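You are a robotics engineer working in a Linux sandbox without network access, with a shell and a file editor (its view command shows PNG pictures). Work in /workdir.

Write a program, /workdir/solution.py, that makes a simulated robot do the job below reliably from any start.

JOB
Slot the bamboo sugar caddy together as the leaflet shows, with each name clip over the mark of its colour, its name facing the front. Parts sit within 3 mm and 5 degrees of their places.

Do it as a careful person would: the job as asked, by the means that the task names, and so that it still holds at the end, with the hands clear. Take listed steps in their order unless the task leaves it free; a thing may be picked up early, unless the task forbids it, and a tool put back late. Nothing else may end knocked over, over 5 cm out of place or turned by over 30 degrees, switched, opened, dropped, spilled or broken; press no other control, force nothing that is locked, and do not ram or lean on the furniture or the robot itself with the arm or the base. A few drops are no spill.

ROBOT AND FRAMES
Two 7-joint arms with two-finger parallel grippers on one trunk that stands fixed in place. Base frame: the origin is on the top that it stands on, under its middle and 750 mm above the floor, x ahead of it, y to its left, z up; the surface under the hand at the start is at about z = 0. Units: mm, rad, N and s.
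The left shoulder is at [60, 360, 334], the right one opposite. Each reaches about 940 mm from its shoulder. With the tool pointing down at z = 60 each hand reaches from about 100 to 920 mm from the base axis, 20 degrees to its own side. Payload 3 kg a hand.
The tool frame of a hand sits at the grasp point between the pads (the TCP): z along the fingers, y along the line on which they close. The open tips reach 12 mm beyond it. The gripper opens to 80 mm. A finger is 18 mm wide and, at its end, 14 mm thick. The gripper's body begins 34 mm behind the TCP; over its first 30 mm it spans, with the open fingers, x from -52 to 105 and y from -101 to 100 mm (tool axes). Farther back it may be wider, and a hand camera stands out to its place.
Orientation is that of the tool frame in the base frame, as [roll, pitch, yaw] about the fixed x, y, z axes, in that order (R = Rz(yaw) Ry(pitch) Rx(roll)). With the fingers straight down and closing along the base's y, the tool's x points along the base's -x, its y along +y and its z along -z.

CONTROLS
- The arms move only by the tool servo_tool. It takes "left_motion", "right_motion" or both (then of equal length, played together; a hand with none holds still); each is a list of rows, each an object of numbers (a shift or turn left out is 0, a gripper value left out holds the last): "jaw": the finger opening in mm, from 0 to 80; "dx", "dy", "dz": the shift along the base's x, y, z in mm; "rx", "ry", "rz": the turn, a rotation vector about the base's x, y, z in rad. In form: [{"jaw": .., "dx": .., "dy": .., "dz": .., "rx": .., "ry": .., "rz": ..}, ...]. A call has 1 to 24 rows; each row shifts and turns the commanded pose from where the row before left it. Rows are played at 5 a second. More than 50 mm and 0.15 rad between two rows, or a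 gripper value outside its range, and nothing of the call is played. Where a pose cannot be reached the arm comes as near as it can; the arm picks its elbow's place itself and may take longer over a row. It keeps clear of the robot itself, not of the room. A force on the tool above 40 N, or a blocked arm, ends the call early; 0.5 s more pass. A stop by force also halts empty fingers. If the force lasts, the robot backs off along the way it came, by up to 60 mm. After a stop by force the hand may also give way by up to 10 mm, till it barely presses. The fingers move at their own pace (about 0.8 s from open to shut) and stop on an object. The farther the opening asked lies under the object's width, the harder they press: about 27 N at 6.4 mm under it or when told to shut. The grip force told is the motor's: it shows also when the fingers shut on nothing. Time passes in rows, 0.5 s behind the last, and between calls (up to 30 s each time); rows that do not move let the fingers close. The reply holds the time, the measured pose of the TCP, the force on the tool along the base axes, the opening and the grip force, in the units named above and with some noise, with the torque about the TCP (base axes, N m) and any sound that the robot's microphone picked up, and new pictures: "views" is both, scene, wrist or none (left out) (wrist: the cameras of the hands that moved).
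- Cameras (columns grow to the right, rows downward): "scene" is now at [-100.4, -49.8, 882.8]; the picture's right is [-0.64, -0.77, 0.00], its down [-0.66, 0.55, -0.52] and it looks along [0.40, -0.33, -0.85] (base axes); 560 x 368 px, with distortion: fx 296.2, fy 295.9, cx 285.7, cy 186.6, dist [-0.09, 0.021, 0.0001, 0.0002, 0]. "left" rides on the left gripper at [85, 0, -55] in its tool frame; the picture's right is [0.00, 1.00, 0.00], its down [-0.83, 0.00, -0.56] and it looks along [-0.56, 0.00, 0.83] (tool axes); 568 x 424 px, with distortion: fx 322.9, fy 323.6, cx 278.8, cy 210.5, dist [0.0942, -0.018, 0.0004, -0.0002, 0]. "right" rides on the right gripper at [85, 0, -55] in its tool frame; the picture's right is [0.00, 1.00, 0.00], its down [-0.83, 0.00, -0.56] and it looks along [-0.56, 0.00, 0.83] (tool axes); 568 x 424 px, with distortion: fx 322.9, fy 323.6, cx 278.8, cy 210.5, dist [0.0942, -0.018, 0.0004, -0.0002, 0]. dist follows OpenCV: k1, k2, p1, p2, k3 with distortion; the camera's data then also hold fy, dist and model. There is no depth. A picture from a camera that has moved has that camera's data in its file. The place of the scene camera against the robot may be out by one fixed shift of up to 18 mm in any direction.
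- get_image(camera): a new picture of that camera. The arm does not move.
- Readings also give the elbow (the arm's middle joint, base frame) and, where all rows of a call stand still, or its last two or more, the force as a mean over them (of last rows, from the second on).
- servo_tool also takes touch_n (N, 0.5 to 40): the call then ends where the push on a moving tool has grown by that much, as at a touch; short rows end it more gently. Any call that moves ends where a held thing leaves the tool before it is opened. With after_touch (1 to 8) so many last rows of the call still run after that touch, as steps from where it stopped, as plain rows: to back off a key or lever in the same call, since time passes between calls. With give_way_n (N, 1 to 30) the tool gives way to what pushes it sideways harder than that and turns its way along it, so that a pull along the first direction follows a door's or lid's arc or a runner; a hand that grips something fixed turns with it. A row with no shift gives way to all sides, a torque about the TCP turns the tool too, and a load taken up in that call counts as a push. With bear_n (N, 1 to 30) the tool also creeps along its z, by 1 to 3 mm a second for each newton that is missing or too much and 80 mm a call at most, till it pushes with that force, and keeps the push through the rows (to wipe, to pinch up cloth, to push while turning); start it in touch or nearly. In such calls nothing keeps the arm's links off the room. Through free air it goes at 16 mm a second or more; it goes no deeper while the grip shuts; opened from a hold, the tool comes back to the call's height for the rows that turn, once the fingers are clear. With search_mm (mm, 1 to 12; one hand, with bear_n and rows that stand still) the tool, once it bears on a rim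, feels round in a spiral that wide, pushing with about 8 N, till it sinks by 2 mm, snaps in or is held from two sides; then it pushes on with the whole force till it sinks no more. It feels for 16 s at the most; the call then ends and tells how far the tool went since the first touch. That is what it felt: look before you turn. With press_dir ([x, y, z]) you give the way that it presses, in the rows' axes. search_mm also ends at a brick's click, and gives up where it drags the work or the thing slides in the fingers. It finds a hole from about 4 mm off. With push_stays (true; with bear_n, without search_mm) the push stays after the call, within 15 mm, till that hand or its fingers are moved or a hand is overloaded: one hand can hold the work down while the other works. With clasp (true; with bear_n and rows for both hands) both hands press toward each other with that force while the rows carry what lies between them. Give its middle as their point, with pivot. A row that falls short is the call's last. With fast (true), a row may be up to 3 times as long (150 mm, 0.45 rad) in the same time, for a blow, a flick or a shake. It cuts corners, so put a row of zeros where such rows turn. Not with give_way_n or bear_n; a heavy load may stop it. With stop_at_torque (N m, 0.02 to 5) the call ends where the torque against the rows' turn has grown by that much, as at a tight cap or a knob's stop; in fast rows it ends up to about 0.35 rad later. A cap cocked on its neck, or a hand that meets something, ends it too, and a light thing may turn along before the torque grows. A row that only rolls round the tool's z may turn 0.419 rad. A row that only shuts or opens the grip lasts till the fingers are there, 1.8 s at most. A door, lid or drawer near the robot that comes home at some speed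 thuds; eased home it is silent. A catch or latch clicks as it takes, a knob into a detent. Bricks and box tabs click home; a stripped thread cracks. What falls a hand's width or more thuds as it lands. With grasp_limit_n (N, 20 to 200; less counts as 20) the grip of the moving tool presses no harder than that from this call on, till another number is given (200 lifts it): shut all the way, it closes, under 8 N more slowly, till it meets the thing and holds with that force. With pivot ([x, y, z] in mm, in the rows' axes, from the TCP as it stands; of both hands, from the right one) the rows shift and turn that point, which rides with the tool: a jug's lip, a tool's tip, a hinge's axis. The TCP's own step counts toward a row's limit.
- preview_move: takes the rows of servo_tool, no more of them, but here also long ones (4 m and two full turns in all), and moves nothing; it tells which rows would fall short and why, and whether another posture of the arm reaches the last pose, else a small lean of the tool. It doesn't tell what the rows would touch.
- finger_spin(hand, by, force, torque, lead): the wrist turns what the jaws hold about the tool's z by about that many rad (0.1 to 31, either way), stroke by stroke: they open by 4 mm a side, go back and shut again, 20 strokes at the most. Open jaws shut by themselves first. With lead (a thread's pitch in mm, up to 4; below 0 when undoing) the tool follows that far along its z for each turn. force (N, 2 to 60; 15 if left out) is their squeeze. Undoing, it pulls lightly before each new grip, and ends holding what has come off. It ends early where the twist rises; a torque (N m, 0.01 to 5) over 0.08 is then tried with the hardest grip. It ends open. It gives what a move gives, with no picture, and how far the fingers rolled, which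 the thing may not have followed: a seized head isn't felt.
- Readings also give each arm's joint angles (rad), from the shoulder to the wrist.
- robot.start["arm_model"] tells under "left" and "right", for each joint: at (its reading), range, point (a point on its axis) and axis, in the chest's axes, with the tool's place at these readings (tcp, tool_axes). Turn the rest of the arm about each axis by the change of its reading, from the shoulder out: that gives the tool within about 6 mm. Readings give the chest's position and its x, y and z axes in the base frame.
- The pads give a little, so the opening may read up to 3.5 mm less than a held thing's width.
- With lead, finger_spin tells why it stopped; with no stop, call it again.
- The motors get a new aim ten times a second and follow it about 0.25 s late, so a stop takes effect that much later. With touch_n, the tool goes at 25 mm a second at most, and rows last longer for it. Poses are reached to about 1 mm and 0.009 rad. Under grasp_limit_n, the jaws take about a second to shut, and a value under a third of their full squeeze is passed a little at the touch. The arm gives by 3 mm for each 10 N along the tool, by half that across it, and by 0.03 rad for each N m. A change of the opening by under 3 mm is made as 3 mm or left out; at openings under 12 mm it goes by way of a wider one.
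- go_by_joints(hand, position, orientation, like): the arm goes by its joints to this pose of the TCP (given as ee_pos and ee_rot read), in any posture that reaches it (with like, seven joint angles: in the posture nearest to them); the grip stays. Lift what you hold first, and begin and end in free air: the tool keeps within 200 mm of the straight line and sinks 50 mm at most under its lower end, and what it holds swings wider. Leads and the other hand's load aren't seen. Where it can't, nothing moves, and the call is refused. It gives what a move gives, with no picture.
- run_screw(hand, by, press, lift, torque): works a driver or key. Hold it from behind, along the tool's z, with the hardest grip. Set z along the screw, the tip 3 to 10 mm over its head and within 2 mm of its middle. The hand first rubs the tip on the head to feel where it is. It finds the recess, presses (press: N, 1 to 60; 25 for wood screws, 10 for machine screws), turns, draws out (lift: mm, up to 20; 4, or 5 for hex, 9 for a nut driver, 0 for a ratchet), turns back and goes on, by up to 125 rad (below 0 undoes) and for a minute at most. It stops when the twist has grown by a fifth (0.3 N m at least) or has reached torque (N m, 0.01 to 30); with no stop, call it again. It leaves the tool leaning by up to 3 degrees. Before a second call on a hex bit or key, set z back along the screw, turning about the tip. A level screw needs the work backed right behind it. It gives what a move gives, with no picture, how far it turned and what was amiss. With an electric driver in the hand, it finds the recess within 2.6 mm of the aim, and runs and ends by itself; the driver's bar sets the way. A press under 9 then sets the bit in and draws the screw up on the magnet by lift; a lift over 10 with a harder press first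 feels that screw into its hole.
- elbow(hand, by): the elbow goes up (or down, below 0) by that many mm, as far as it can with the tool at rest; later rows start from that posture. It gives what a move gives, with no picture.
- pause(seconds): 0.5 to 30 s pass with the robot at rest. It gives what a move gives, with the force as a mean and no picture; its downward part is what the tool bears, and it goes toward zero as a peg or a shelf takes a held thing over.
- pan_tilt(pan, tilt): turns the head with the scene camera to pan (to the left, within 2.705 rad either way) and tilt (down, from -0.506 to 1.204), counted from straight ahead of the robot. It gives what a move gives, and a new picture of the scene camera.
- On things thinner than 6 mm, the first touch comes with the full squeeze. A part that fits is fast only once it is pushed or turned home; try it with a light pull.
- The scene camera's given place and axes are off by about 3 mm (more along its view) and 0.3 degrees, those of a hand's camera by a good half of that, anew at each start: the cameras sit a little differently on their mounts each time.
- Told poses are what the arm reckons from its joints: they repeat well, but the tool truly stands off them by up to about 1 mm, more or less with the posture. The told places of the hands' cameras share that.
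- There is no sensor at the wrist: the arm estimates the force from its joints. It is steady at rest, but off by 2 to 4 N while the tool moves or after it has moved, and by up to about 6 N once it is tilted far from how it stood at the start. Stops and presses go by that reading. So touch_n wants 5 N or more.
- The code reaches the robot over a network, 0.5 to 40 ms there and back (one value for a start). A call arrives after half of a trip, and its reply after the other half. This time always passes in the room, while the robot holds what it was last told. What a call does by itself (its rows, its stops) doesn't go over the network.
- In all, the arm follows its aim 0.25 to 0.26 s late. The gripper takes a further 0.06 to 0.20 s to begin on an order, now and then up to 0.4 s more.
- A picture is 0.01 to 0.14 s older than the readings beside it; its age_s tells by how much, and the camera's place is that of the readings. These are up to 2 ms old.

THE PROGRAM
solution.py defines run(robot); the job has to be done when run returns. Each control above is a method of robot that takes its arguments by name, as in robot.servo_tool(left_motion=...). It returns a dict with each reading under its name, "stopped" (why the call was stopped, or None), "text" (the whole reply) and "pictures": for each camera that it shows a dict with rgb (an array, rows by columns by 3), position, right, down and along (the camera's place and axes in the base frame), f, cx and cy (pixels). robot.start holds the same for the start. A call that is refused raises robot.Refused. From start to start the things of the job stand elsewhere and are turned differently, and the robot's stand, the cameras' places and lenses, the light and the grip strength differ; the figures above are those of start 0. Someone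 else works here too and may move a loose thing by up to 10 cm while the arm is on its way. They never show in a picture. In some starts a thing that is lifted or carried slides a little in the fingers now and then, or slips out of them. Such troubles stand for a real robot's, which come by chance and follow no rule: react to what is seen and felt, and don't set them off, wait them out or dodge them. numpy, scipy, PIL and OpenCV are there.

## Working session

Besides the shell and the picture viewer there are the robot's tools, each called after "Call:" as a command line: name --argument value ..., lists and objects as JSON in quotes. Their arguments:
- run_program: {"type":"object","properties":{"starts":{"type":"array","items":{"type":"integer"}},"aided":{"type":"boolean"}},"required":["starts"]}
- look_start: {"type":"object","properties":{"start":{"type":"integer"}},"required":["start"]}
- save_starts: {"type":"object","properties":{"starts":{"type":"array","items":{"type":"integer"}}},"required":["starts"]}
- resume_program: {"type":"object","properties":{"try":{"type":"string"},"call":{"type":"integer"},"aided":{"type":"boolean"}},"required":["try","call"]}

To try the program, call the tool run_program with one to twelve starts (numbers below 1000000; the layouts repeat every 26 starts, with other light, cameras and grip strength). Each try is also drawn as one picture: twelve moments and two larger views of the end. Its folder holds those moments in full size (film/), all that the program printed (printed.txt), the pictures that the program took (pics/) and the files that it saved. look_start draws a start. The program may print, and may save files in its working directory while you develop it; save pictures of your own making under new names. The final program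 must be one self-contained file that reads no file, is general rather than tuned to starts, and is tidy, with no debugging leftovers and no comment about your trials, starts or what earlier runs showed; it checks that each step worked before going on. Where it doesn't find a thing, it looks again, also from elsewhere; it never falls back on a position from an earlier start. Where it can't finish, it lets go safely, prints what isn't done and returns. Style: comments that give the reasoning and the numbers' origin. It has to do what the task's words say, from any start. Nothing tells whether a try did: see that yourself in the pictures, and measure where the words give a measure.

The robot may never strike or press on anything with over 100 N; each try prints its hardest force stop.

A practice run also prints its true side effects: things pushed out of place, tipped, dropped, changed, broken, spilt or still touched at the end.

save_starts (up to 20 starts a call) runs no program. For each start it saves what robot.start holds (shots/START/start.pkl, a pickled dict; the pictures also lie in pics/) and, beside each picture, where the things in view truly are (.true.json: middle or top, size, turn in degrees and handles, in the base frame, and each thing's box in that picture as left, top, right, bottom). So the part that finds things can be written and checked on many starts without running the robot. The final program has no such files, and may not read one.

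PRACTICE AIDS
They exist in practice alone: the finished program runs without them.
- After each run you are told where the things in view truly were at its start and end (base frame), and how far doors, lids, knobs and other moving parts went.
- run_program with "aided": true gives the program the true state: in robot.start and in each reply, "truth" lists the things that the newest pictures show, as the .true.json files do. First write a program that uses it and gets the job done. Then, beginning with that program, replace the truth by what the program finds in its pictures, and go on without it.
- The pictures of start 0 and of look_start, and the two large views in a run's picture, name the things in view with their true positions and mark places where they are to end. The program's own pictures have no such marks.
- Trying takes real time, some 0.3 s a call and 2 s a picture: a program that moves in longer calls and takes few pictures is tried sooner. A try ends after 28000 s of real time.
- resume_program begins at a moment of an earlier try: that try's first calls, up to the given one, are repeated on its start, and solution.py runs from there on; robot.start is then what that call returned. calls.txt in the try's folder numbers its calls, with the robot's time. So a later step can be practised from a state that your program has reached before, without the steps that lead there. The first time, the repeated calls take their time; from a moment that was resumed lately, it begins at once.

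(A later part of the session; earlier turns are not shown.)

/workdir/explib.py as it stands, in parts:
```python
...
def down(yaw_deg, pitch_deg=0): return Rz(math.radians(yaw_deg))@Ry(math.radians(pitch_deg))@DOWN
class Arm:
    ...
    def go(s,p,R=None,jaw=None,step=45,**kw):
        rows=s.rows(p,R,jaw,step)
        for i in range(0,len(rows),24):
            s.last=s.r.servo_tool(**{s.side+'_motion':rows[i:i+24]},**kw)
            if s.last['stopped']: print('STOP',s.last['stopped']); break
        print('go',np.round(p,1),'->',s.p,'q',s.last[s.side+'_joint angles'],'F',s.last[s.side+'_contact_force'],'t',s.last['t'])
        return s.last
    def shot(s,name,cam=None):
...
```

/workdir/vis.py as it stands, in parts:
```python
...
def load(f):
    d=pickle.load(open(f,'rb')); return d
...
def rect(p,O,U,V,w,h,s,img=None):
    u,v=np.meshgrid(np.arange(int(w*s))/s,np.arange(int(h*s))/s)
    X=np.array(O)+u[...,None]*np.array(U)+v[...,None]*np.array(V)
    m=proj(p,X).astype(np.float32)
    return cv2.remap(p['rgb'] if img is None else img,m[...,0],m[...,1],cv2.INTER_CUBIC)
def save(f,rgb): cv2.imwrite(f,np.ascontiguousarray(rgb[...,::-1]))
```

View /workdir/pics/m.png

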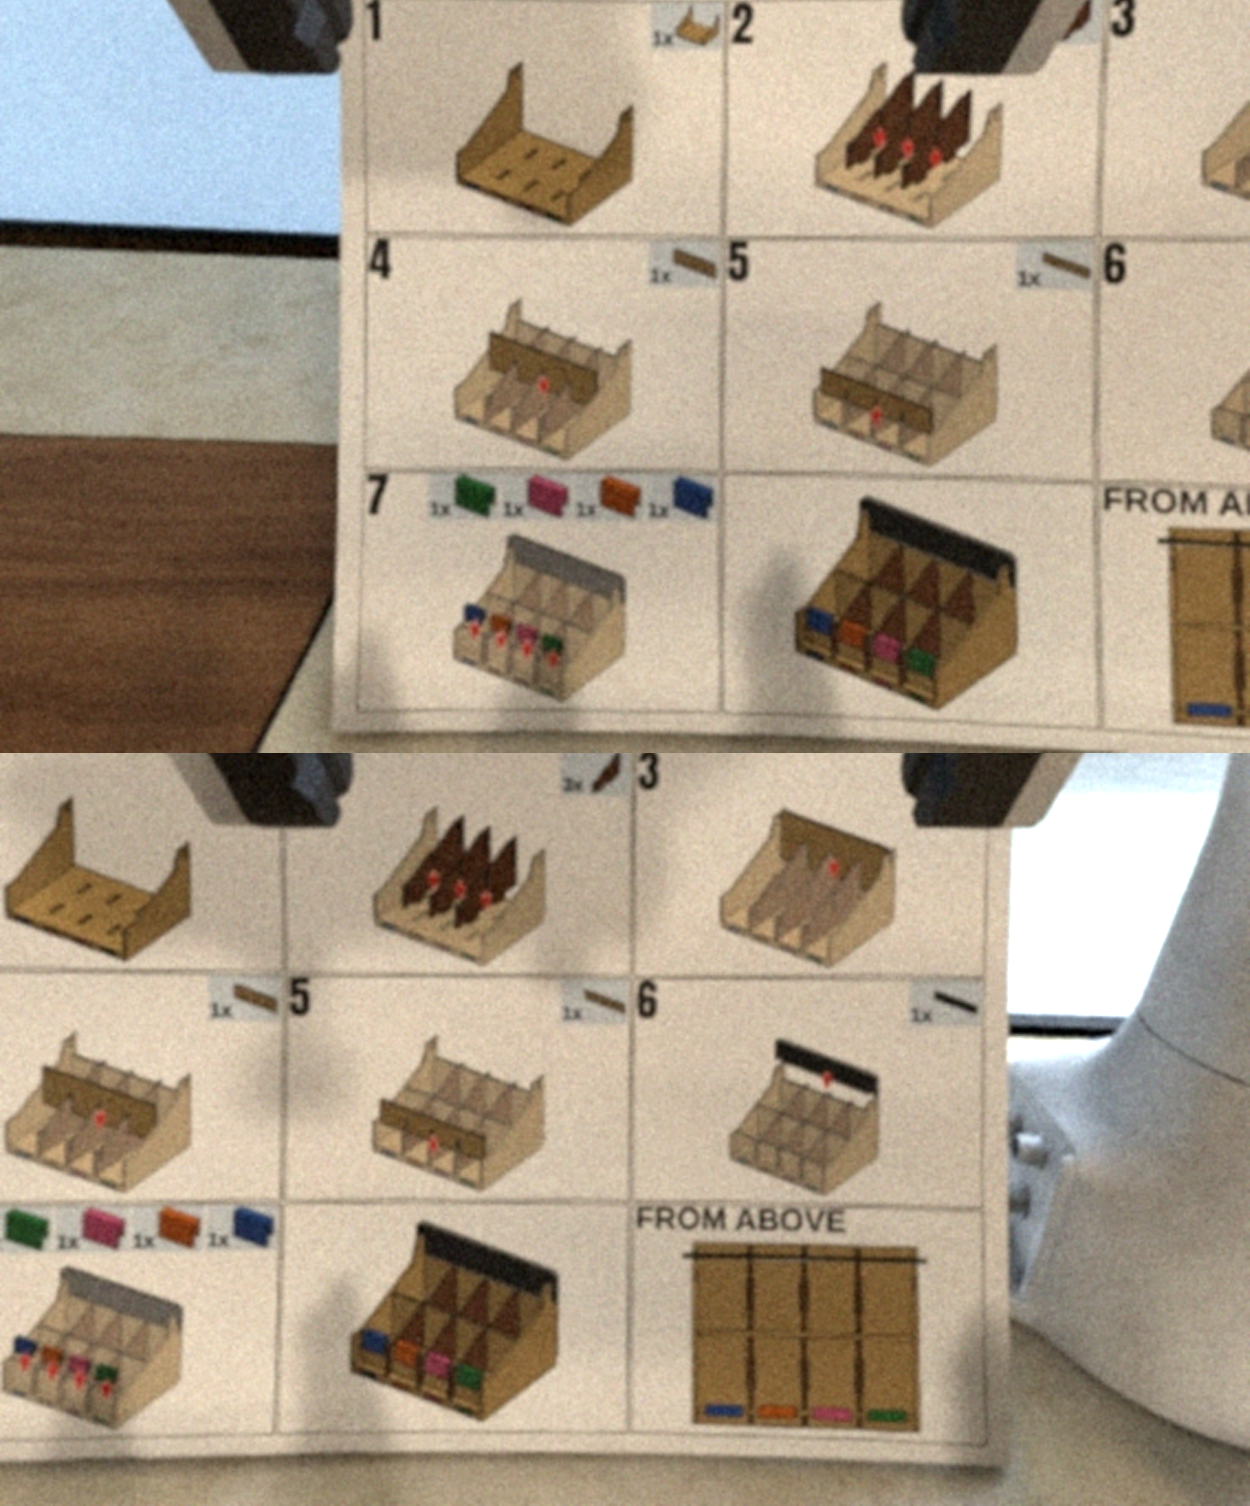

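```bash
cd /workdir; cat > kin.py <<'E'
import numpy as np, pickle
from scipy.spatial.transform import Rotation as Rot
class Kin:
    def __init__(s,start,side='right'):
        m=start['arm_model'][side]
        s.at=np.array(m['at']); s.lim=np.array(m['range']); s.pt=np.array(m['point']); s.ax=np.array(m['axis'])
        s.ax/=np.linalg.norm(s.ax,axis=1)[:,None]
        s.tcp=np.array(m['tcp']); s.ta=np.array(m['tool_axes']).T
        s.o=np.array(start['chest position']); s.C=np.array(start['chest axes']).T
    def fk(s,q):
        R=s.C.copy(); t=s.o.copy(); P=[];A=[]
        for i in range(7):
            p=R@s.pt[i]+t; a=R@s.ax[i]; P.append(p);A.append(a)
            Q=Rot.from_rotvec(a*(q[i]-s.at[i])).as_matrix()
            R=Q@R; t=Q@(t-p)+p
        return R@s.tcp+t,R@s.ta,np.array(P),np.array(A)
E
python3 -c "
from kin import *
np.set_printoptions(precision=3,suppress=True,linewidth=150)
for s in range(26):
    st=pickle.load(open(f'shots/{s}/start.pkl','rb')); print(s,st['right_joint angles'],st['right_elbow'],st['right_ee_pos'])
st=pickle.load(open('shots/2/start.pkl','rb')); k=Kin(st)
for q in ([0.295, -0.869, -0.682, 2.663, -0.536, 1.262, -0.016],[-0.108, -0.644, -0.588, 2.452, -0.354, 1.265, 1.086],[-1.662, -0.88, 0.888, 2.78, 0.255, 1.225, 1.88],[0,0,0,0,0,0,0]):
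    p,R,P,A=k.fk(q); print(p,P[3],P[4]); 
print(P,A,R)
"

```

```text
0 [-0.511, -0.398, 0.03, 2.69, 0.016, 0.848, -0.497] [20.9, -335.0, 657.1] [401.0, -538.6, 258.7]
1 [-0.129, -0.726, -0.01, 2.745, -0.007, 1.122, -0.134] [-87.1, -342.2, 624.9] [378.6, -404.8, 325.6]
2 [0.33, -0.759, -0.806, 2.752, -0.606, 1.059, 0.01] [-86.9, -472.9, 603.0] [369.4, -515.6, 266.7]
3 [-0.346, -0.578, -0.017, 2.534, -0.014, 1.183, -0.358] [-37.8, -325.9, 643.9] [407.3, -493.2, 368.9]
4 [-0.473, -0.55, 0.028, 2.683, 0.017, 1.007, -0.459] [-23.0, -315.0, 647.1] [387.1, -515.5, 304.2]
5 [-0.059, -0.869, -0.03, 2.738, -0.023, 1.272, -0.072] [-128.1, -351.1, 600.8] [350.2, -387.2, 359.5]
6 [-0.463, -0.457, 0.026, 2.62, 0.014, 0.977, -0.445] [1.9, -329.0, 654.0] [411.6, -523.3, 301.3]
7 [-0.422, -0.499, 0.005, 2.595, 0.002, 1.045, -0.419] [-12.0, -326.8, 651.0] [410.1, -514.4, 322.9]
8 [-0.3, -0.688, -0.003, 2.63, -0.002, 1.199, -0.304] [-71.1, -319.9, 631.0] [383.2, -461.3, 360.8]
9 [-0.248, -0.716, -0.007, 2.677, -0.003, 1.18, -0.253] [-81.1, -325.0, 627.0] [378.8, -442.9, 349.5]
10 [-0.564, -0.581, 0.07, 2.813, 0.049, 0.909, -0.536] [-24.9, -299.2, 642.9] [356.8, -520.3, 265.1]
11 [0.066, -0.841, -0.436, 2.89, -0.367, 1.072, -0.052] [-123.0, -407.0, 601.1] [337.1, -461.1, 277.5]
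12 [-0.312, -0.993, 0.08, 2.775, 0.07, 1.354, -0.283] [-147.0, -286.0, 576.0] [316.8, -414.6, 368.0]
13 [-0.464, -0.824, 0.0, 2.744, 0.0, 1.223, -0.464] [-97.0, -281.0, 609.0] [329.3, -494.7, 348.6]
14 [-0.34, -0.36, 0.014, 2.527, 0.007, 0.972, -0.33] [29.1, -348.1, 659.1] [456.3, -493.3, 303.6]
15 [-0.047, -1.044, -0.251, 2.889, -0.227, 1.288, -0.112] [-174.0, -370.1, 562.0] [301.2, -441.7, 326.1]
16 [-0.646, -0.482, 0.052, 2.728, 0.033, 0.894, -0.618] [4.0, -312.0, 652.2] [363.7, -564.7, 269.5]
17 [-0.625, -0.511, 0.031, 2.7, 0.019, 0.953, -0.611] [-5.1, -310.1, 649.9] [363.6, -564.8, 287.3]
18 [-0.483, -0.504, 0.014, 2.484, 0.007, 1.162, -0.473] [-10.9, -322.2, 650.9] [410.7, -536.7, 366.3]
19 [-0.517, -0.531, 0.009, 2.641, 0.005, 1.033, -0.511] [-17.3, -316.0, 647.9] [384.4, -540.3, 314.8]
20 [-0.183, -0.97, -0.119, 2.768, -0.101, 1.34, -0.229] [-153.2, -330.8, 579.9] [313.9, -447.0, 365.4]
21 [-0.225, -0.539, 0.009, 2.601, 0.003, 1.082, -0.222] [-28.9, -339.0, 648.0] [425.5, -440.3, 332.7]
22 [-0.326, -0.335, 0.016, 2.534, 0.007, 0.941, -0.316] [36.0, -350.0, 660.0] [461.2, -488.4, 293.3]
23 [-0.44, -0.517, 0.005, 2.618, 0.003, 1.04, -0.436] [-16.0, -324.0, 650.1] [402.2, -518.1, 319.3]
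24 [-0.005, -1.03, -0.34, 2.869, -0.304, 1.288, -0.099] [-171.1, -386.0, 562.8] [303.4, -458.0, 324.7]
25 [-0.019, -0.909, -0.059, 2.765, -0.049, 1.285, -0.042] [-139.0, -361.1, 592.9] [340.5, -385.0, 357.0]
[ 360.063 -517.362  333.047] [-115.848 -467.972  586.917] [ 271.182 -514.877  539.656]
[ 330.62  -639.555  380.027] [ -78.646 -391.012  627.927] [ 252.246 -598.489  586.824]
[ 220.83  -600.107  270.626] [ 143.153 -156.258  575.497] [ 276.896 -509.755  468.825]
[ -27.695 -360.014 1240.953] [ 142.849 -359.958  650.023] [  60.375 -359.937 1033.981]
[[  60.344 -359.976  334.   ]
 [  60.344 -359.976  334.   ]
 [  60.344 -359.96   650.008]
 [ 142.849 -359.958  650.023]
 [  60.375 -359.937 1033.981]
 [  60.375 -359.937 1033.981]
 [ -27.663 -360.042 1140.953]] [[ 0.  0.  1.]
 [-0.  1.  0.]
 [-0. -0.  1.]
 [-0.  1. -0.]
 [-0.  0.  1.]
 [-0.  1. -0.]
 [-0.  0.  1.]] [[ 1. -0. -0.]
 [ 0.  1.  0.]
 [ 0. -0.  1.]]
```

```bash
cd /workdir; python3 -c "
from vis import *
ims=[]
for s in (0,2,12,15,16,24):
    p=pickle.load(open(f'shots/{s}/start.pkl','rb'))['pictures']['scene']
    im=rect(p,[700,300,0],[0,-1,0],[-1,0,0],1400,1200,0.4)
    im=np.clip(im*1.4,0,255).astype(np.uint8)
    for x in range(-400,700,100):
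        r=int((700-x)*0.4); cv2.line(im,(0,r),(25,r),(255,255,0),1); cv2.putText(im,str(x),(26,r+4),0,0.35,(255,255,0),1)
    for y in range(-1000,300,200):
        r=int((300-y)*0.4); cv2.line(im,(r,0),(r,15),(255,255,0),1); cv2.putText(im,str(y),(r,26),0,0.35,(255,255,0),1)
    cv2.putText(im,str(s),(500,60),0,0.9,(0,255,255),2)
    ims.append(im)
save('pics/m.png',np.vstack([np.hstack(ims[:3]),np.hstack(ims[3:])]))
"

```

```text
(no output)
```

View /workdir/pics/m.png

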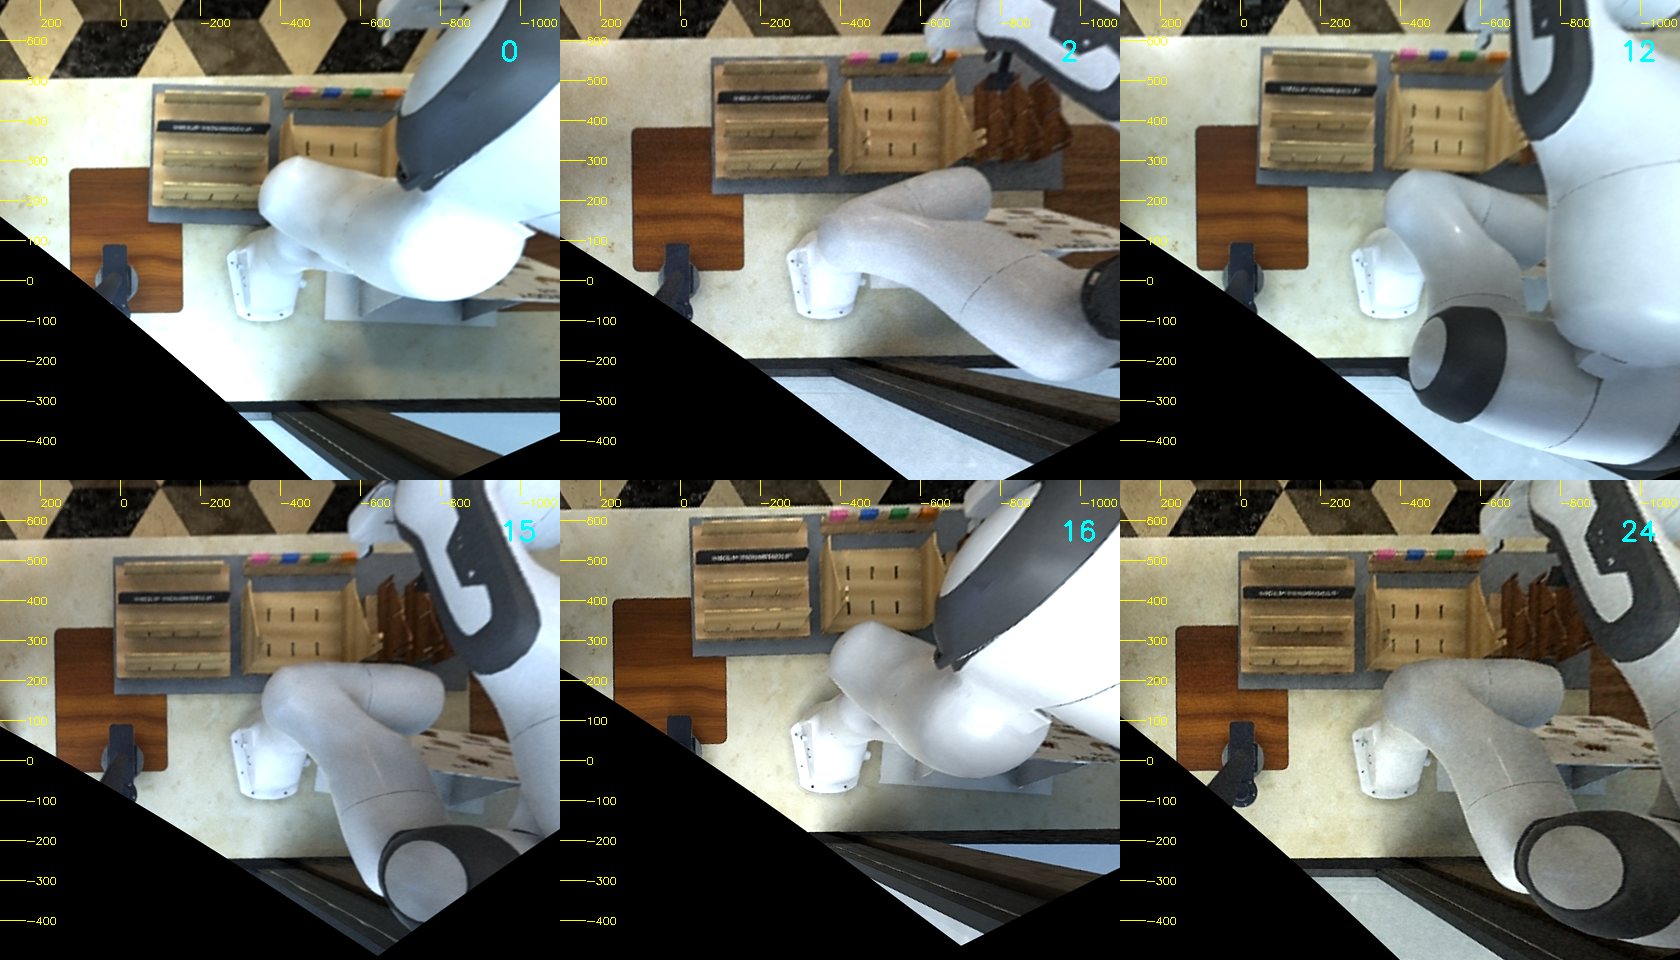

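```bash
cd /workdir; cat > kin.py <<'E'
import numpy as np, pickle, math
from scipy.spatial.transform import Rotation as Rot
def rz(a):
    a=np.asarray(a,float);c,s=np.cos(a),np.sin(a);o=np.zeros_like(a)
    return np.stack([np.stack([c,-s,o],-1),np.stack([s,c,o],-1),np.stack([o,o,o+1],-1)],-2)
def ry(a):
    a=np.asarray(a,float);c,s=np.cos(a),np.sin(a);o=np.zeros_like(a)
    return np.stack([np.stack([c,o,s],-1),np.stack([o,o+1,o],-1),np.stack([-s,o,c],-1)],-2)
LIM=np.array([[-2.86234, 2.86234], [-1.72788, 1.72788], [-2.86234, 2.86234], [0.10472, 3.03687], [-2.86234, 2.86234], [-0.57596, 3.12414], [-3.64774, 2.07694]])
S=np.array([60.,-360,334]); UP=np.array([82.5,0,316]); FO=np.array([-82.5,0,384]); HA=np.array([-88.,0,207])
def fk(q):
    q=np.asarray(q,float)
    R3=rz(q[...,0])@ry(q[...,1])@rz(q[...,2]); E=S+R3@UP
    R4=R3@ry(q[...,3]); W=E+R4@FO
    R6=R4@rz(q[...,4])@ry(q[...,5]); P=W+R6@HA
    return P,R6@rz(q[...,6]),E,W,R4
def ik(P,R,n=287,margin=0.0):
    q7=np.linspace(LIM[6,0],LIM[6,1],n)
    R6=R@rz(-q7); v=P-R6@HA-S; d=np.linalg.norm(v,axis=1)
    a,b=np.linalg.norm(UP),np.linalg.norm(FO)
    with np.errstate(invalid='ignore'):
        q4=np.arccos((d*d-a*a-b*b)/(2*a*b))+math.atan2(82.5,316)+math.atan2(82.5,384)
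        v4=ry(-q4)@UP+FO; v6=np.einsum('nji,nj->ni',R6,v)
        s5=np.arcsin(-v6[:,1]/v4[:,0])
    out=[]
    for q5 in (s5,np.where(s5>0,np.pi-s5,-np.pi-s5)):
        q6=np.arctan2(v4[:,0]*np.cos(q5),v4[:,2])-np.arctan2(v6[:,0],v6[:,2]); q6=(q6+2)%(2*np.pi)-2
        R3=R6@ry(-q6)@rz(-q5)@ry(-q4)
        for sg in (1,-1):
            q2=sg*np.arccos(np.clip(R3[:,2,2],-1,1)); q1=np.arctan2(sg*R3[:,1,2],sg*R3[:,0,2]); q3=np.arctan2(sg*R3[:,2,1],-sg*R3[:,2,0])
            out.append(np.stack([q1,q2,q3,q4,q5,q6,q7],1))
    Q=np.concatenate(out)
    return Q[np.all((Q>=LIM[:,0]+margin)&(Q<=LIM[:,1]-margin),1)]
def rear(q):
    P,R,E,W,R4=fk(q); ax=R4[...,0,1]
    return E[...,0]-110*np.abs(ax)-70*np.sqrt(1-ax*ax)
E
python3 -c "
from kin import *
np.set_printoptions(precision=3,suppress=True,linewidth=150)
q=[0.295, -0.869, -0.682, 2.663, -0.536, 1.262, -0.016]
P,R,E,W,R4=fk(q); print(P,E,rear(q))
Q=ik(P,R); print(len(Q), np.abs(fk(Q)[0]-P).max(), np.abs(fk(Q)[1]-R).max()); print(Q[np.argmin(np.abs(Q-q).sum(1))])
for s in range(26):
    st=pickle.load(open(f'shots/{s}/start.pkl','rb')); q=st['right_joint angles']; print(s,fk(q)[0]-st['right_ee_pos'],rear(q))
"

```

```text
[ 359.648 -517.501  333.016] [-116.219 -467.898  586.917] -203.27748780779223
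177 3.410605131648481e-13 4.440892098500626e-16
[ 0.282 -0.862 -0.672  2.664 -0.526  1.256 -0.025]
0 [0.004 0.383 0.058] -92.41225068500657
1 [0.129 0.033 0.473] -171.28432132159654
2 [-0.349 -0.098 -0.295] -184.41869146938916
3 [-0.208 -0.258  0.206] -142.17690561170082
4 [ 0.091 -0.261  0.493] -134.20985250726392
5 [-0.08  -0.148  0.482] -206.3004430492258
6 [-0.305 -0.464 -0.137] -107.74277439498246
7 [ 0.04  -0.694 -0.055] -120.29915959067735
8 [0.286 0.021 0.343] -170.4591418918663
9 [ 0.019 -0.187  0.333] -176.20468631386666
10 [-0.29  -0.687  0.263] -139.8380904331698
11 [ 0.034 -0.439  0.299] -215.5527580288425
12 [ 0.254 -0.336  0.478] -243.7492934837881
13 [-0.215  0.039 -0.388] -209.09420022934813
14 [ 0.268 -0.416  1.069] -73.39103254127349
15 [-0.403  0.142 -0.333] -261.3895260604509
16 [-0.294 -0.467  0.034] -115.96234981908721
17 [-0.173 -0.022  0.233] -125.27530540906517
18 [-0.144 -0.234  0.096] -122.91695532900657
19 [-0.451  0.079 -0.038] -131.64469989816416
20 [ 0.163 -0.218  0.547] -247.53160990523446
21 [-0.574  0.163 -0.758] -120.99272961817005
22 [0.301 0.021 0.455] -64.48929889672438
23 [-0.577 -0.515  0.209] -126.13402216620662
24 [-0.244 -0.253  0.555] -259.30597039333065
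25 [-0.149 -0.122 -0.002] -214.69958478560545
```

```bash
cd /workdir; cat >> explib.py <<'E'
import kin
CAM=np.array([85.,0,-55])
def look(target,dist,heading,elev):
    R=down(heading,elev-55.7)
    along=R@np.array([-0.563,0,0.8265])
    c=np.array(target,float)-dist*along
    return c-R@CAM,R
def best(P,R,q0):
    Q=kin.ik(np.array(P,float),R,margin=0.08)
    if not len(Q): return None
    _,_,E,W,_=kin.fk(Q)
    cost=np.abs(Q-q0)@np.array([1,1,1,1,.7,.5,.2])+0.1*np.maximum(0,-140-kin.rear(Q))+0.01*np.maximum(0,550-E[:,2])+0.5*np.abs(Q[:,2])
    return Q[np.argmin(cost)]
def lowest(q):
    P,R,E,W,_=kin.fk(q)
    pts=np.array([[x,y,z] for x in(-52,105) for y in (-101,101) for z in(-34,-70)]+[[0,50,12],[0,-50,12]])
    return P[...,None,:]+pts@np.swapaxes(R,-1,-2)
def goj(a,P,R,safe=175):
    q0=np.array(a.last['right_joint angles']); q=best(P,R,q0)
    if q is None: print('NO IK',P); return False
    path=q0+(q-q0)*np.linspace(0,1,30)[:,None]
    pts=lowest(path)
    print('goj',np.round(P),'q',np.round(q,2),'rear',kin.rear(path).min().round(),'minz',pts[...,2].min().round(),'minx',pts[...,0].min().round())
    if a.r is None: a.last={'right_joint angles':q}; return False
    try: a.last=a.r.go_by_joints(hand='right',position=[float(v) for v in P],orientation=[float(v) for v in Rot.from_matrix(R).as_euler('xyz')],like=[float(v) for v in q])
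    except Exception as e: print('REFUSED',e); return False
    print('   ->',a.p,a.last['right_joint angles'],a.last['t'],a.last['stopped'])
    return True
E
cat > solution.py <<'E'
import sys; sys.path.insert(0,'/workdir')
from explib import *
def run(robot):
    a=Arm(robot,'right') if robot else type('A',(),dict(r=None,last={'right_joint angles':[-0.312, -0.993, 0.08, 2.775, 0.07, 1.354, -0.283]}))()
    if robot:
        l=Arm(robot,'left'); l.go([500,250,350],down(0)); a.last=l.last
    C=np.array([363,-469,20.]); F=np.array([364,-739,60.]); W=np.array([402,-180,40.]); K=np.array([527,-494,40.])
    views=[('top',C,380,0,90),('top2',C,280,0,90),('w0',W,330,0,90),('w1',W,300,10,55),('s1',C+[0,0,50],330,90,50),('w2',W,300,90,55),
      ('k1',K+[0,60,0],170,90,70),('k2',K,200,140,45),('k2b',K+[0,50,0],170,150,45),('f1',C+[60,0,20],300,150,45),('f2',C+[90,0,0],200,165,50),
      ('n1',F,300,90,45),('n2',F,280,90,90),('s2',C+[0,0,50],330,-90,50),('n3',F,280,-90,50),('f3',C+[60,0,20],300,-150,45),('top3',C,280,-90,90)]
    for n,t,d,h,e in views:
        P,R=look(t,d,h,e); print(n,end=' ')
        if goj(a,P,R): a.shot(n)
if __name__=='__main__': run(None)
E
python3 solution.py
```

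```text
top goj [ 402. -469.  307.] q [-0.3  -0.17  0.06  2.29 -0.12  1.6  -0.2 ] rear -244.0 minz 297.0 minx 212.0
top2 goj [ 402. -469.  207.] q [-0.12 -0.02 -0.12  2.41 -0.14  1.34 -0.16] rear -5.0 minz 197.0 minx 335.0
w0 goj [ 441. -180.  277.] q [-0.08  0.04  0.44  2.15  0.18  1.53  0.3 ] rear 40.0 minz 197.0 minx 335.0
w1 goj [ 317. -195.  232.] q [ 0.76 -0.66 -0.22  2.95 -0.19  0.83  0.54] rear -140.0 minz 220.0 minx 195.0
s1 goj [ 363. -591.  277.] q [-0.23 -0.45 -0.45  2.63 -0.13  0.98 -2.13] rear -140.0 minz 220.0 minx 195.0
w2 goj [ 402. -266.  232.] q [ 0.29 -0.45 -0.03  2.81 -0.    0.77 -1.31] rear -137.0 minz 220.0 minx 262.0
k1 goj [ 527. -423.  126.] q [-0.    0.16 -0.1   2.49 -0.49  0.52 -1.25] rear -95.0 minz 114.0 minx 301.0
k2 goj [ 563. -525.  143.] q [-0.24  0.31 -0.1   2.16  0.13  0.86 -2.87] rear 111.0 minz 112.0 minx 426.0
k2b goj [ 550. -457.  122.] q [-0.23  0.28  0.02  2.27  0.08  0.77 -2.89] rear 126.0 minz 110.0 minx 461.0
f1 goj [ 525. -528.  214.] q [-0.24  0.1  -0.12  2.24  0.05  0.99 -3.01] rear 63.0 minz 110.0 minx 436.0
f2 goj [ 490. -479.  127.] q [-0.15  0.12 -0.12  2.51  0.03  0.61 -3.17] rear 63.0 minz 115.0 minx 417.0
n1 goj [ 364. -857.  234.] q [-0.9   0.3  -0.15  1.91  0.15  1.11 -2.71] rear 25.0 minz 115.0 minx 263.0
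n2 goj [ 364. -700.  247.] q [-0.83 -0.25  0.01  2.68 -1.04  0.46 -1.49] rear -65.0 minz 220.0 minx 242.0
s2 goj [ 363. -347.  277.] q [-0.3  -0.79  0.41  2.88  0.22  1.02  1.46] rear -164.0 minz 237.0 minx 244.0
n3 goj [ 364. -649.  228.] q [-0.75 -0.25  0.01  2.67 -0.12  0.66  0.92] rear -164.0 minz 216.0 minx 262.0
f3 goj [ 525. -410.  214.] q [-1.52  0.1   1.45  2.35 -0.25  0.95 -3.57] rear -65.0 minz 169.0 minx 243.0
top3 goj [ 363. -508.  207.] q [-1.49 -0.29  0.81  2.63  0.67  1.26  0.44] rear -7.0 minz 154.0 minx 233.0
```

```bash
cd /workdir; sed -i "s/('n1',F,300,90,45)/('f1b',C+[60,0,20],330,165,60),('n1',F,300,90,45)/; s/('k1',K+\[0,60,0\],170,90,70)/('k0',K,280,90,70),('k1',K+[0,60,0],170,90,70)/" solution.py; python3 solution.py | cut -c1-130 | sed -n '7,9p;13,15p'
```

```text
k0 goj [ 527. -521.  229.] q [ 0.01 -0.04 -0.29  2.42 -0.38  0.72 -1.57] rear -95.0 minz 217.0 minx 301.0
k1 goj [ 527. -423.  126.] q [-0.    0.16 -0.1   2.49 -0.49  0.52 -1.25] rear 30.0 minz 114.0 minx 426.0
k2 goj [ 563. -525.  143.] q [-0.24  0.31 -0.1   2.16  0.13  0.86 -2.87] rear 111.0 minz 112.0 minx 426.0
f1b goj [ 504. -491.  265.] q [-0.19 -0.2  -0.1   2.5  -0.03  0.76 -3.15] rear -21.0 minz 115.0 minx 417.0
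n1 goj [ 364. -857.  234.] q [-0.9   0.3  -0.15  1.91  0.15  1.11 -2.71] rear -21.0 minz 222.0 minx 263.0
n2 goj [ 364. -700.  247.] q [-0.83 -0.25  0.01  2.68 -1.04  0.46 -1.49] rear -65.0 minz 220.0 minx 242.0
```

Call:
run_program --starts '[12]'

```text
start 12: the program ran to its end; ended at 54 s after 39 calls; force stops 0; side effects: none; picture: runs/005_start12/film.png
truly, at the start (base frame, mm): caddy base middle [363.0, -469.0, 84.0], turned 88.0 degrees; stepped fin middle [364.0, -739.0, 71.0], turned 178.0 degrees; stepped fin middle [366.0, -674.0, 71.0], turned 178.0 degrees; low cross wall middle [517.0, -184.0, 38.0], turned 88.0 degrees; middle cross wall middle [367.0, -179.0, 51.0], turned 88.0 degrees; high cross wall middle [287.0, -177.0, 63.0], turned 88.0 degrees; header sign middle [447.0, -182.0, 40.0], turned 88.0 degrees; name clip middle [528.0, -459.0, 39.0], turned 88.0 degrees; name clip middle [524.0, -599.0, 39.0], turned 88.0 degrees; name clip middle [530.0, -389.0, 39.0], turned 88.0 degrees; name clip middle [526.0, -529.0, 39.0], turned 88.0 degrees; wall holder middle [402.0, -180.0, 17.0], turned 88.0 degrees; long grey board middle [393.0, -470.0, 4.0], turned 88.0 degrees; clip rail middle [527.0, -494.0, 28.0], turned 88.0 degrees
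truly, at the end (base frame, mm): caddy base middle [363.0, -469.0, 84.0], turned 88.0 degrees; low cross wall middle [517.0, -184.0, 38.0], turned 88.0 degrees; middle cross wall middle [367.0, -179.0, 51.0], turned 88.0 degrees; high cross wall middle [287.0, -177.0, 63.0], turned 88.0 degrees; header sign middle [447.0, -182.0, 40.0], turned 88.0 degrees; name clip middle [528.0, -459.0, 39.0], turned 88.0 degrees; name clip middle [530.0, -389.0, 39.0], turned 88.0 degrees; name clip middle [526.0, -529.0, 39.0], turned 88.0 degrees; long grey board middle [393.0, -470.0, 4.0], turned 88.0 degrees; clip rail middle [527.0, -494.0, 28.0], turned 88.0 degrees; fin holder middle [364.0, -739.0, 17.0], turned 88.0 degrees; wall holder middle [402.0, -180.0, 17.0], turned 88.0 degrees; leaflet middle [23.0, -708.0, 133.0], turned 86.0 degrees
ar -95.0 minz 217.0 minx 301.0
   -> [ 527.5 -520.   228.6] [-0.012, -0.035, -0.265, 2.421, -0.384, 0.721, -1.56] 18.0 None
k1 goj [ 527. -423.  126.] q [-0.    0.16 -0.1   2.49 -0.49  0.52 -1.25] rear 31.0 minz 114.0 minx 426.0
   -> [ 526.6 -421.8  125.1] [-0.002, 0.161, -0.098, 2.491, -0.49, 0.517, -1.239] 19.4 None
k2 goj [ 563. -525.  143.] q [-0.24  0.31 -0.1   2.16  0.13  0.86 -2.87] rear 111.0 minz 112.0 minx 426.0
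   -> [ 563.7 -524.   143.1] [-0.255, 0.309, -0.077, 2.157, 0.119, 0.852, -2.859] 22.5 None
k2b goj [ 550. -457.  122.] q [-0.23  0.28  0.02  2.27  0.08  0.77 -2.89] rear 125.0 minz 110.0 minx 461.0
   -> [ 549.3 -457.9  121.7] [-0.199, 0.283, -0.012, 2.271, 0.089, 0.766, -2.896] 24.3 None
f1 goj [ 525. -528.  214.] q [-0.24  0.1  -0.12  2.24  0.05  0.99 -3.01] rear 63.0 minz 110.0 minx 436.0
   -> [ 525.1 -529.   213.9] [-0.283, 0.098, -0.075, 2.241, 0.042, 0.988, -3.005] 25.6 None
f2 goj [ 490. -479.  127.] q [-0.28  0.12  0.01  2.51 -0.    0.61 -3.15] rear 63.0 minz 115.0 minx 417.0
   -> [ 489.6 -479.4  126.5] [-0.246, 0.124, -0.024, 2.512, 0.007, 0.607, -3.159] 27.1 None
f1b goj [ 504. -491.  265.] q [-0.28 -0.2  -0.01  2.5   0.    0.76 -3.17] rear -20.0 minz 114.0 minx 417.0
   -> [ 503.9 -491.   264.6] [-0.248, -0.195, -0.038, 2.499, -0.01, 0.766, -3.161] 29.3 None
n1 goj [ 364. -857.  234.] q [-0.99  0.3  -0.06  1.91  0.12  1.1  -2.69] rear -20.0 minz 222.0 minx 263.0
   -> [ 363.6 -857.7  234.1] [-0.977, 0.297, -0.077, 1.906, 0.126, 1.108, -2.686] 31.3 None
n2 goj [ 364. -700.  247.] q [-0.83 -0.25  0.01  2.68 -1.04  0.46 -1.49] rear -65.0 minz 220.0 minx 243.0
   -> [ 364.7 -699.5  246.4] [-0.775, -0.243, -0.038, 2.677, -1.054, 0.469, -1.478] 34.0 None
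s2 goj [ 363. -347.  277.] q [-0.3  -0.79  0.41  2.88  0.22  1.02  1.46] rear -164.0 minz 237.0 minx 244.0
   -> [ 363.2 -347.1  276.6] [-0.304, -0.787, 0.417, 2.875, 0.225, 1.021, 1.452] 38.9 None
n3 goj [ 364. -649.  228.] q [-0.75 -0.25  0.01  2.67 -0.12  0.66  0.92] rear -163.0 minz 216.0 minx 262.0
   -> [ 364.3 -649.8  227.9] [-0.747, -0.25, 0.003, 2.663, -0.112, 0.665, 0.911] 40.8 None
f3 goj [ 525. -410.  214.] q [-1.52  0.1   1.45  2.35 -0.25  0.95 -3.57] rear -65.0 minz 170.0 minx 244.0
   -> [ 525.8 -410.   213.5] [-1.492, 0.089, 1.421, 2.353, -0.234, 0.944, -3.576] 47.7 None
top3 goj [ 363. -508.  207.] q [-1.49 -0.29  0.81  2.63  0.67  1.26  0.44] rear -7.0 minz 155.0 minx 233.0
   -> [ 363.4 -508.6  206.2] [-1.445, -0.274, 0.768, 2.628, 0.66, 1.25, 0.449] 54.0 None
```

```bash
cd /workdir; cat > mont.py <<'E'
import sys,cv2,numpy as np
def mont(files,cols=3,gain=None,scale=1,out='/workdir/pics/m.png',rot=False):
    ims=[]
    for f in files:
        im=cv2.imread(f)
        if rot: im=cv2.rotate(im,cv2.ROTATE_180)
        g=gain or 200/np.percentile(im,97)
        im=np.clip(im*g,0,255).astype(np.uint8)
        if scale!=1: im=cv2.resize(im,None,fx=scale,fy=scale,interpolation=cv2.INTER_CUBIC if scale>1 else cv2.INTER_AREA)
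        cv2.putText(im,f.split('/')[-1][:-4],(5,18),0,0.6,(0,255,255),1); ims.append(im)
    while len(ims)%cols: ims.append(ims[0]*0)
    cv2.imwrite(out,np.vstack([np.hstack(ims[i:i+cols]) for i in range(0,len(ims),cols)]))
if __name__=='__main__':
    d=sys.argv[1]; cols=int(sys.argv[2]); sc=float(sys.argv[3])
    mont([f'{d}/{n}.png' for n in sys.argv[4:]],cols,scale=sc)
E
python3 mont.py runs/005_start12 3 1 top w0 w2 s1 k1 k2b f1 f2 n1
```

```text
(no output)
```

View /workdir/pics/m.png

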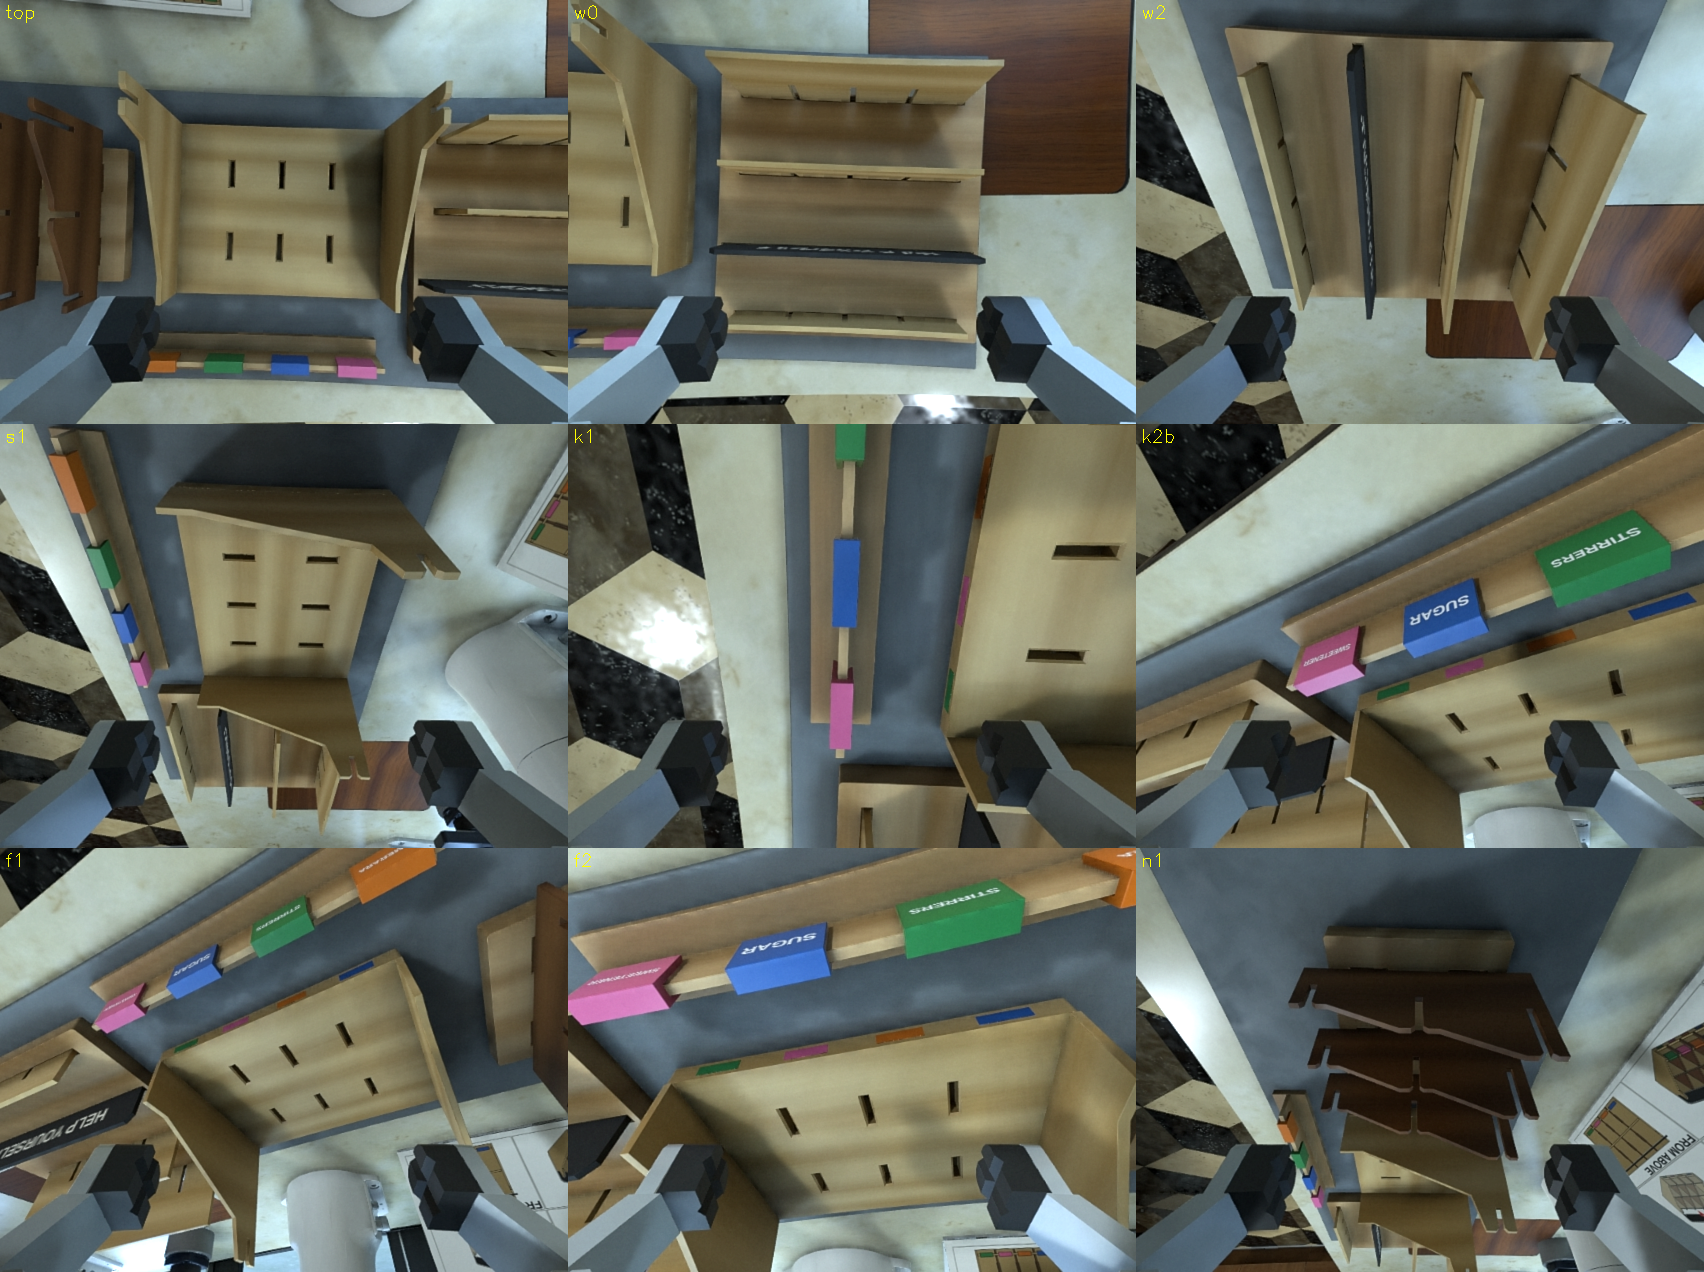

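```bash
cd /workdir; cat >> vis.py <<'E'
def grid(im,x0,y0,s,step=10,flipy=False,col=(255,0,0)):
    im=im.copy(); h,w=im.shape[:2]
    for x in np.arange(np.ceil(x0/step)*step,x0+w/s,step):
        c=int(round((x-x0)*s)); 
        for y in np.arange(0,h/s+step,step):
            yy=(np.floor(y0/step)*step-y) if flipy else (np.ceil(y0/step)*step+y)
            r=int(round(((y0-yy) if flipy else (yy-y0))*s))
            if 0<=r<h and 0<=c<w: cv2.drawMarker(im,(c,r),col,cv2.MARKER_CROSS,3,1)
            if abs(x-np.ceil(x0/step)*step)<1e-6 and yy%(2*step)==0: cv2.putText(im,'%d'%yy,(0,r+4),0,0.38,(255,255,0),1)
        if x%(2*step)==0: cv2.putText(im,'%d'%x,(c-10,10),0,0.38,(255,255,0),1)
    return im
def bright(im,g=None,gamma=1.0):
    g=g or 230/np.percentile(im,98); return (np.clip(im*g/255.,0,1)**gamma*255).astype(np.uint8)
E
python3 -c "
from vis import *
a=np.radians(-2.0); X=np.array([np.cos(a),np.sin(a),0]); Y=np.array([-np.sin(a),np.cos(a),0]); Z=np.array([0,0,1.])
C=np.array([363,-469,8.])
out=[]
s=4
for n,y in (('s1',-121),('s2',121)):
    p=load(f'runs/005_start12/{n}.pkl')['pic']
    im=rect(p,C-110*X+y*Y+165*Z,X,-Z,220,175,s); out.append(grid(bright(im,gamma=0.7),-110,165,s,flipy=True))
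o2=[]
F=np.array([361.7,-804,15.])
for n,y in (('n1',-2.5),('n3',132.5)):
    p=load(f'runs/005_start12/{n}.pkl')['pic']
    im=rect(p,F-110*X+y*Y+125*Z,X,-Z,220,135,s); o2.append(grid(bright(im,gamma=0.6),-110,125,s,flipy=True))
save('pics/m.png',np.vstack([np.hstack(out),np.hstack(o2)]))
"

```

```text
(no output)
```

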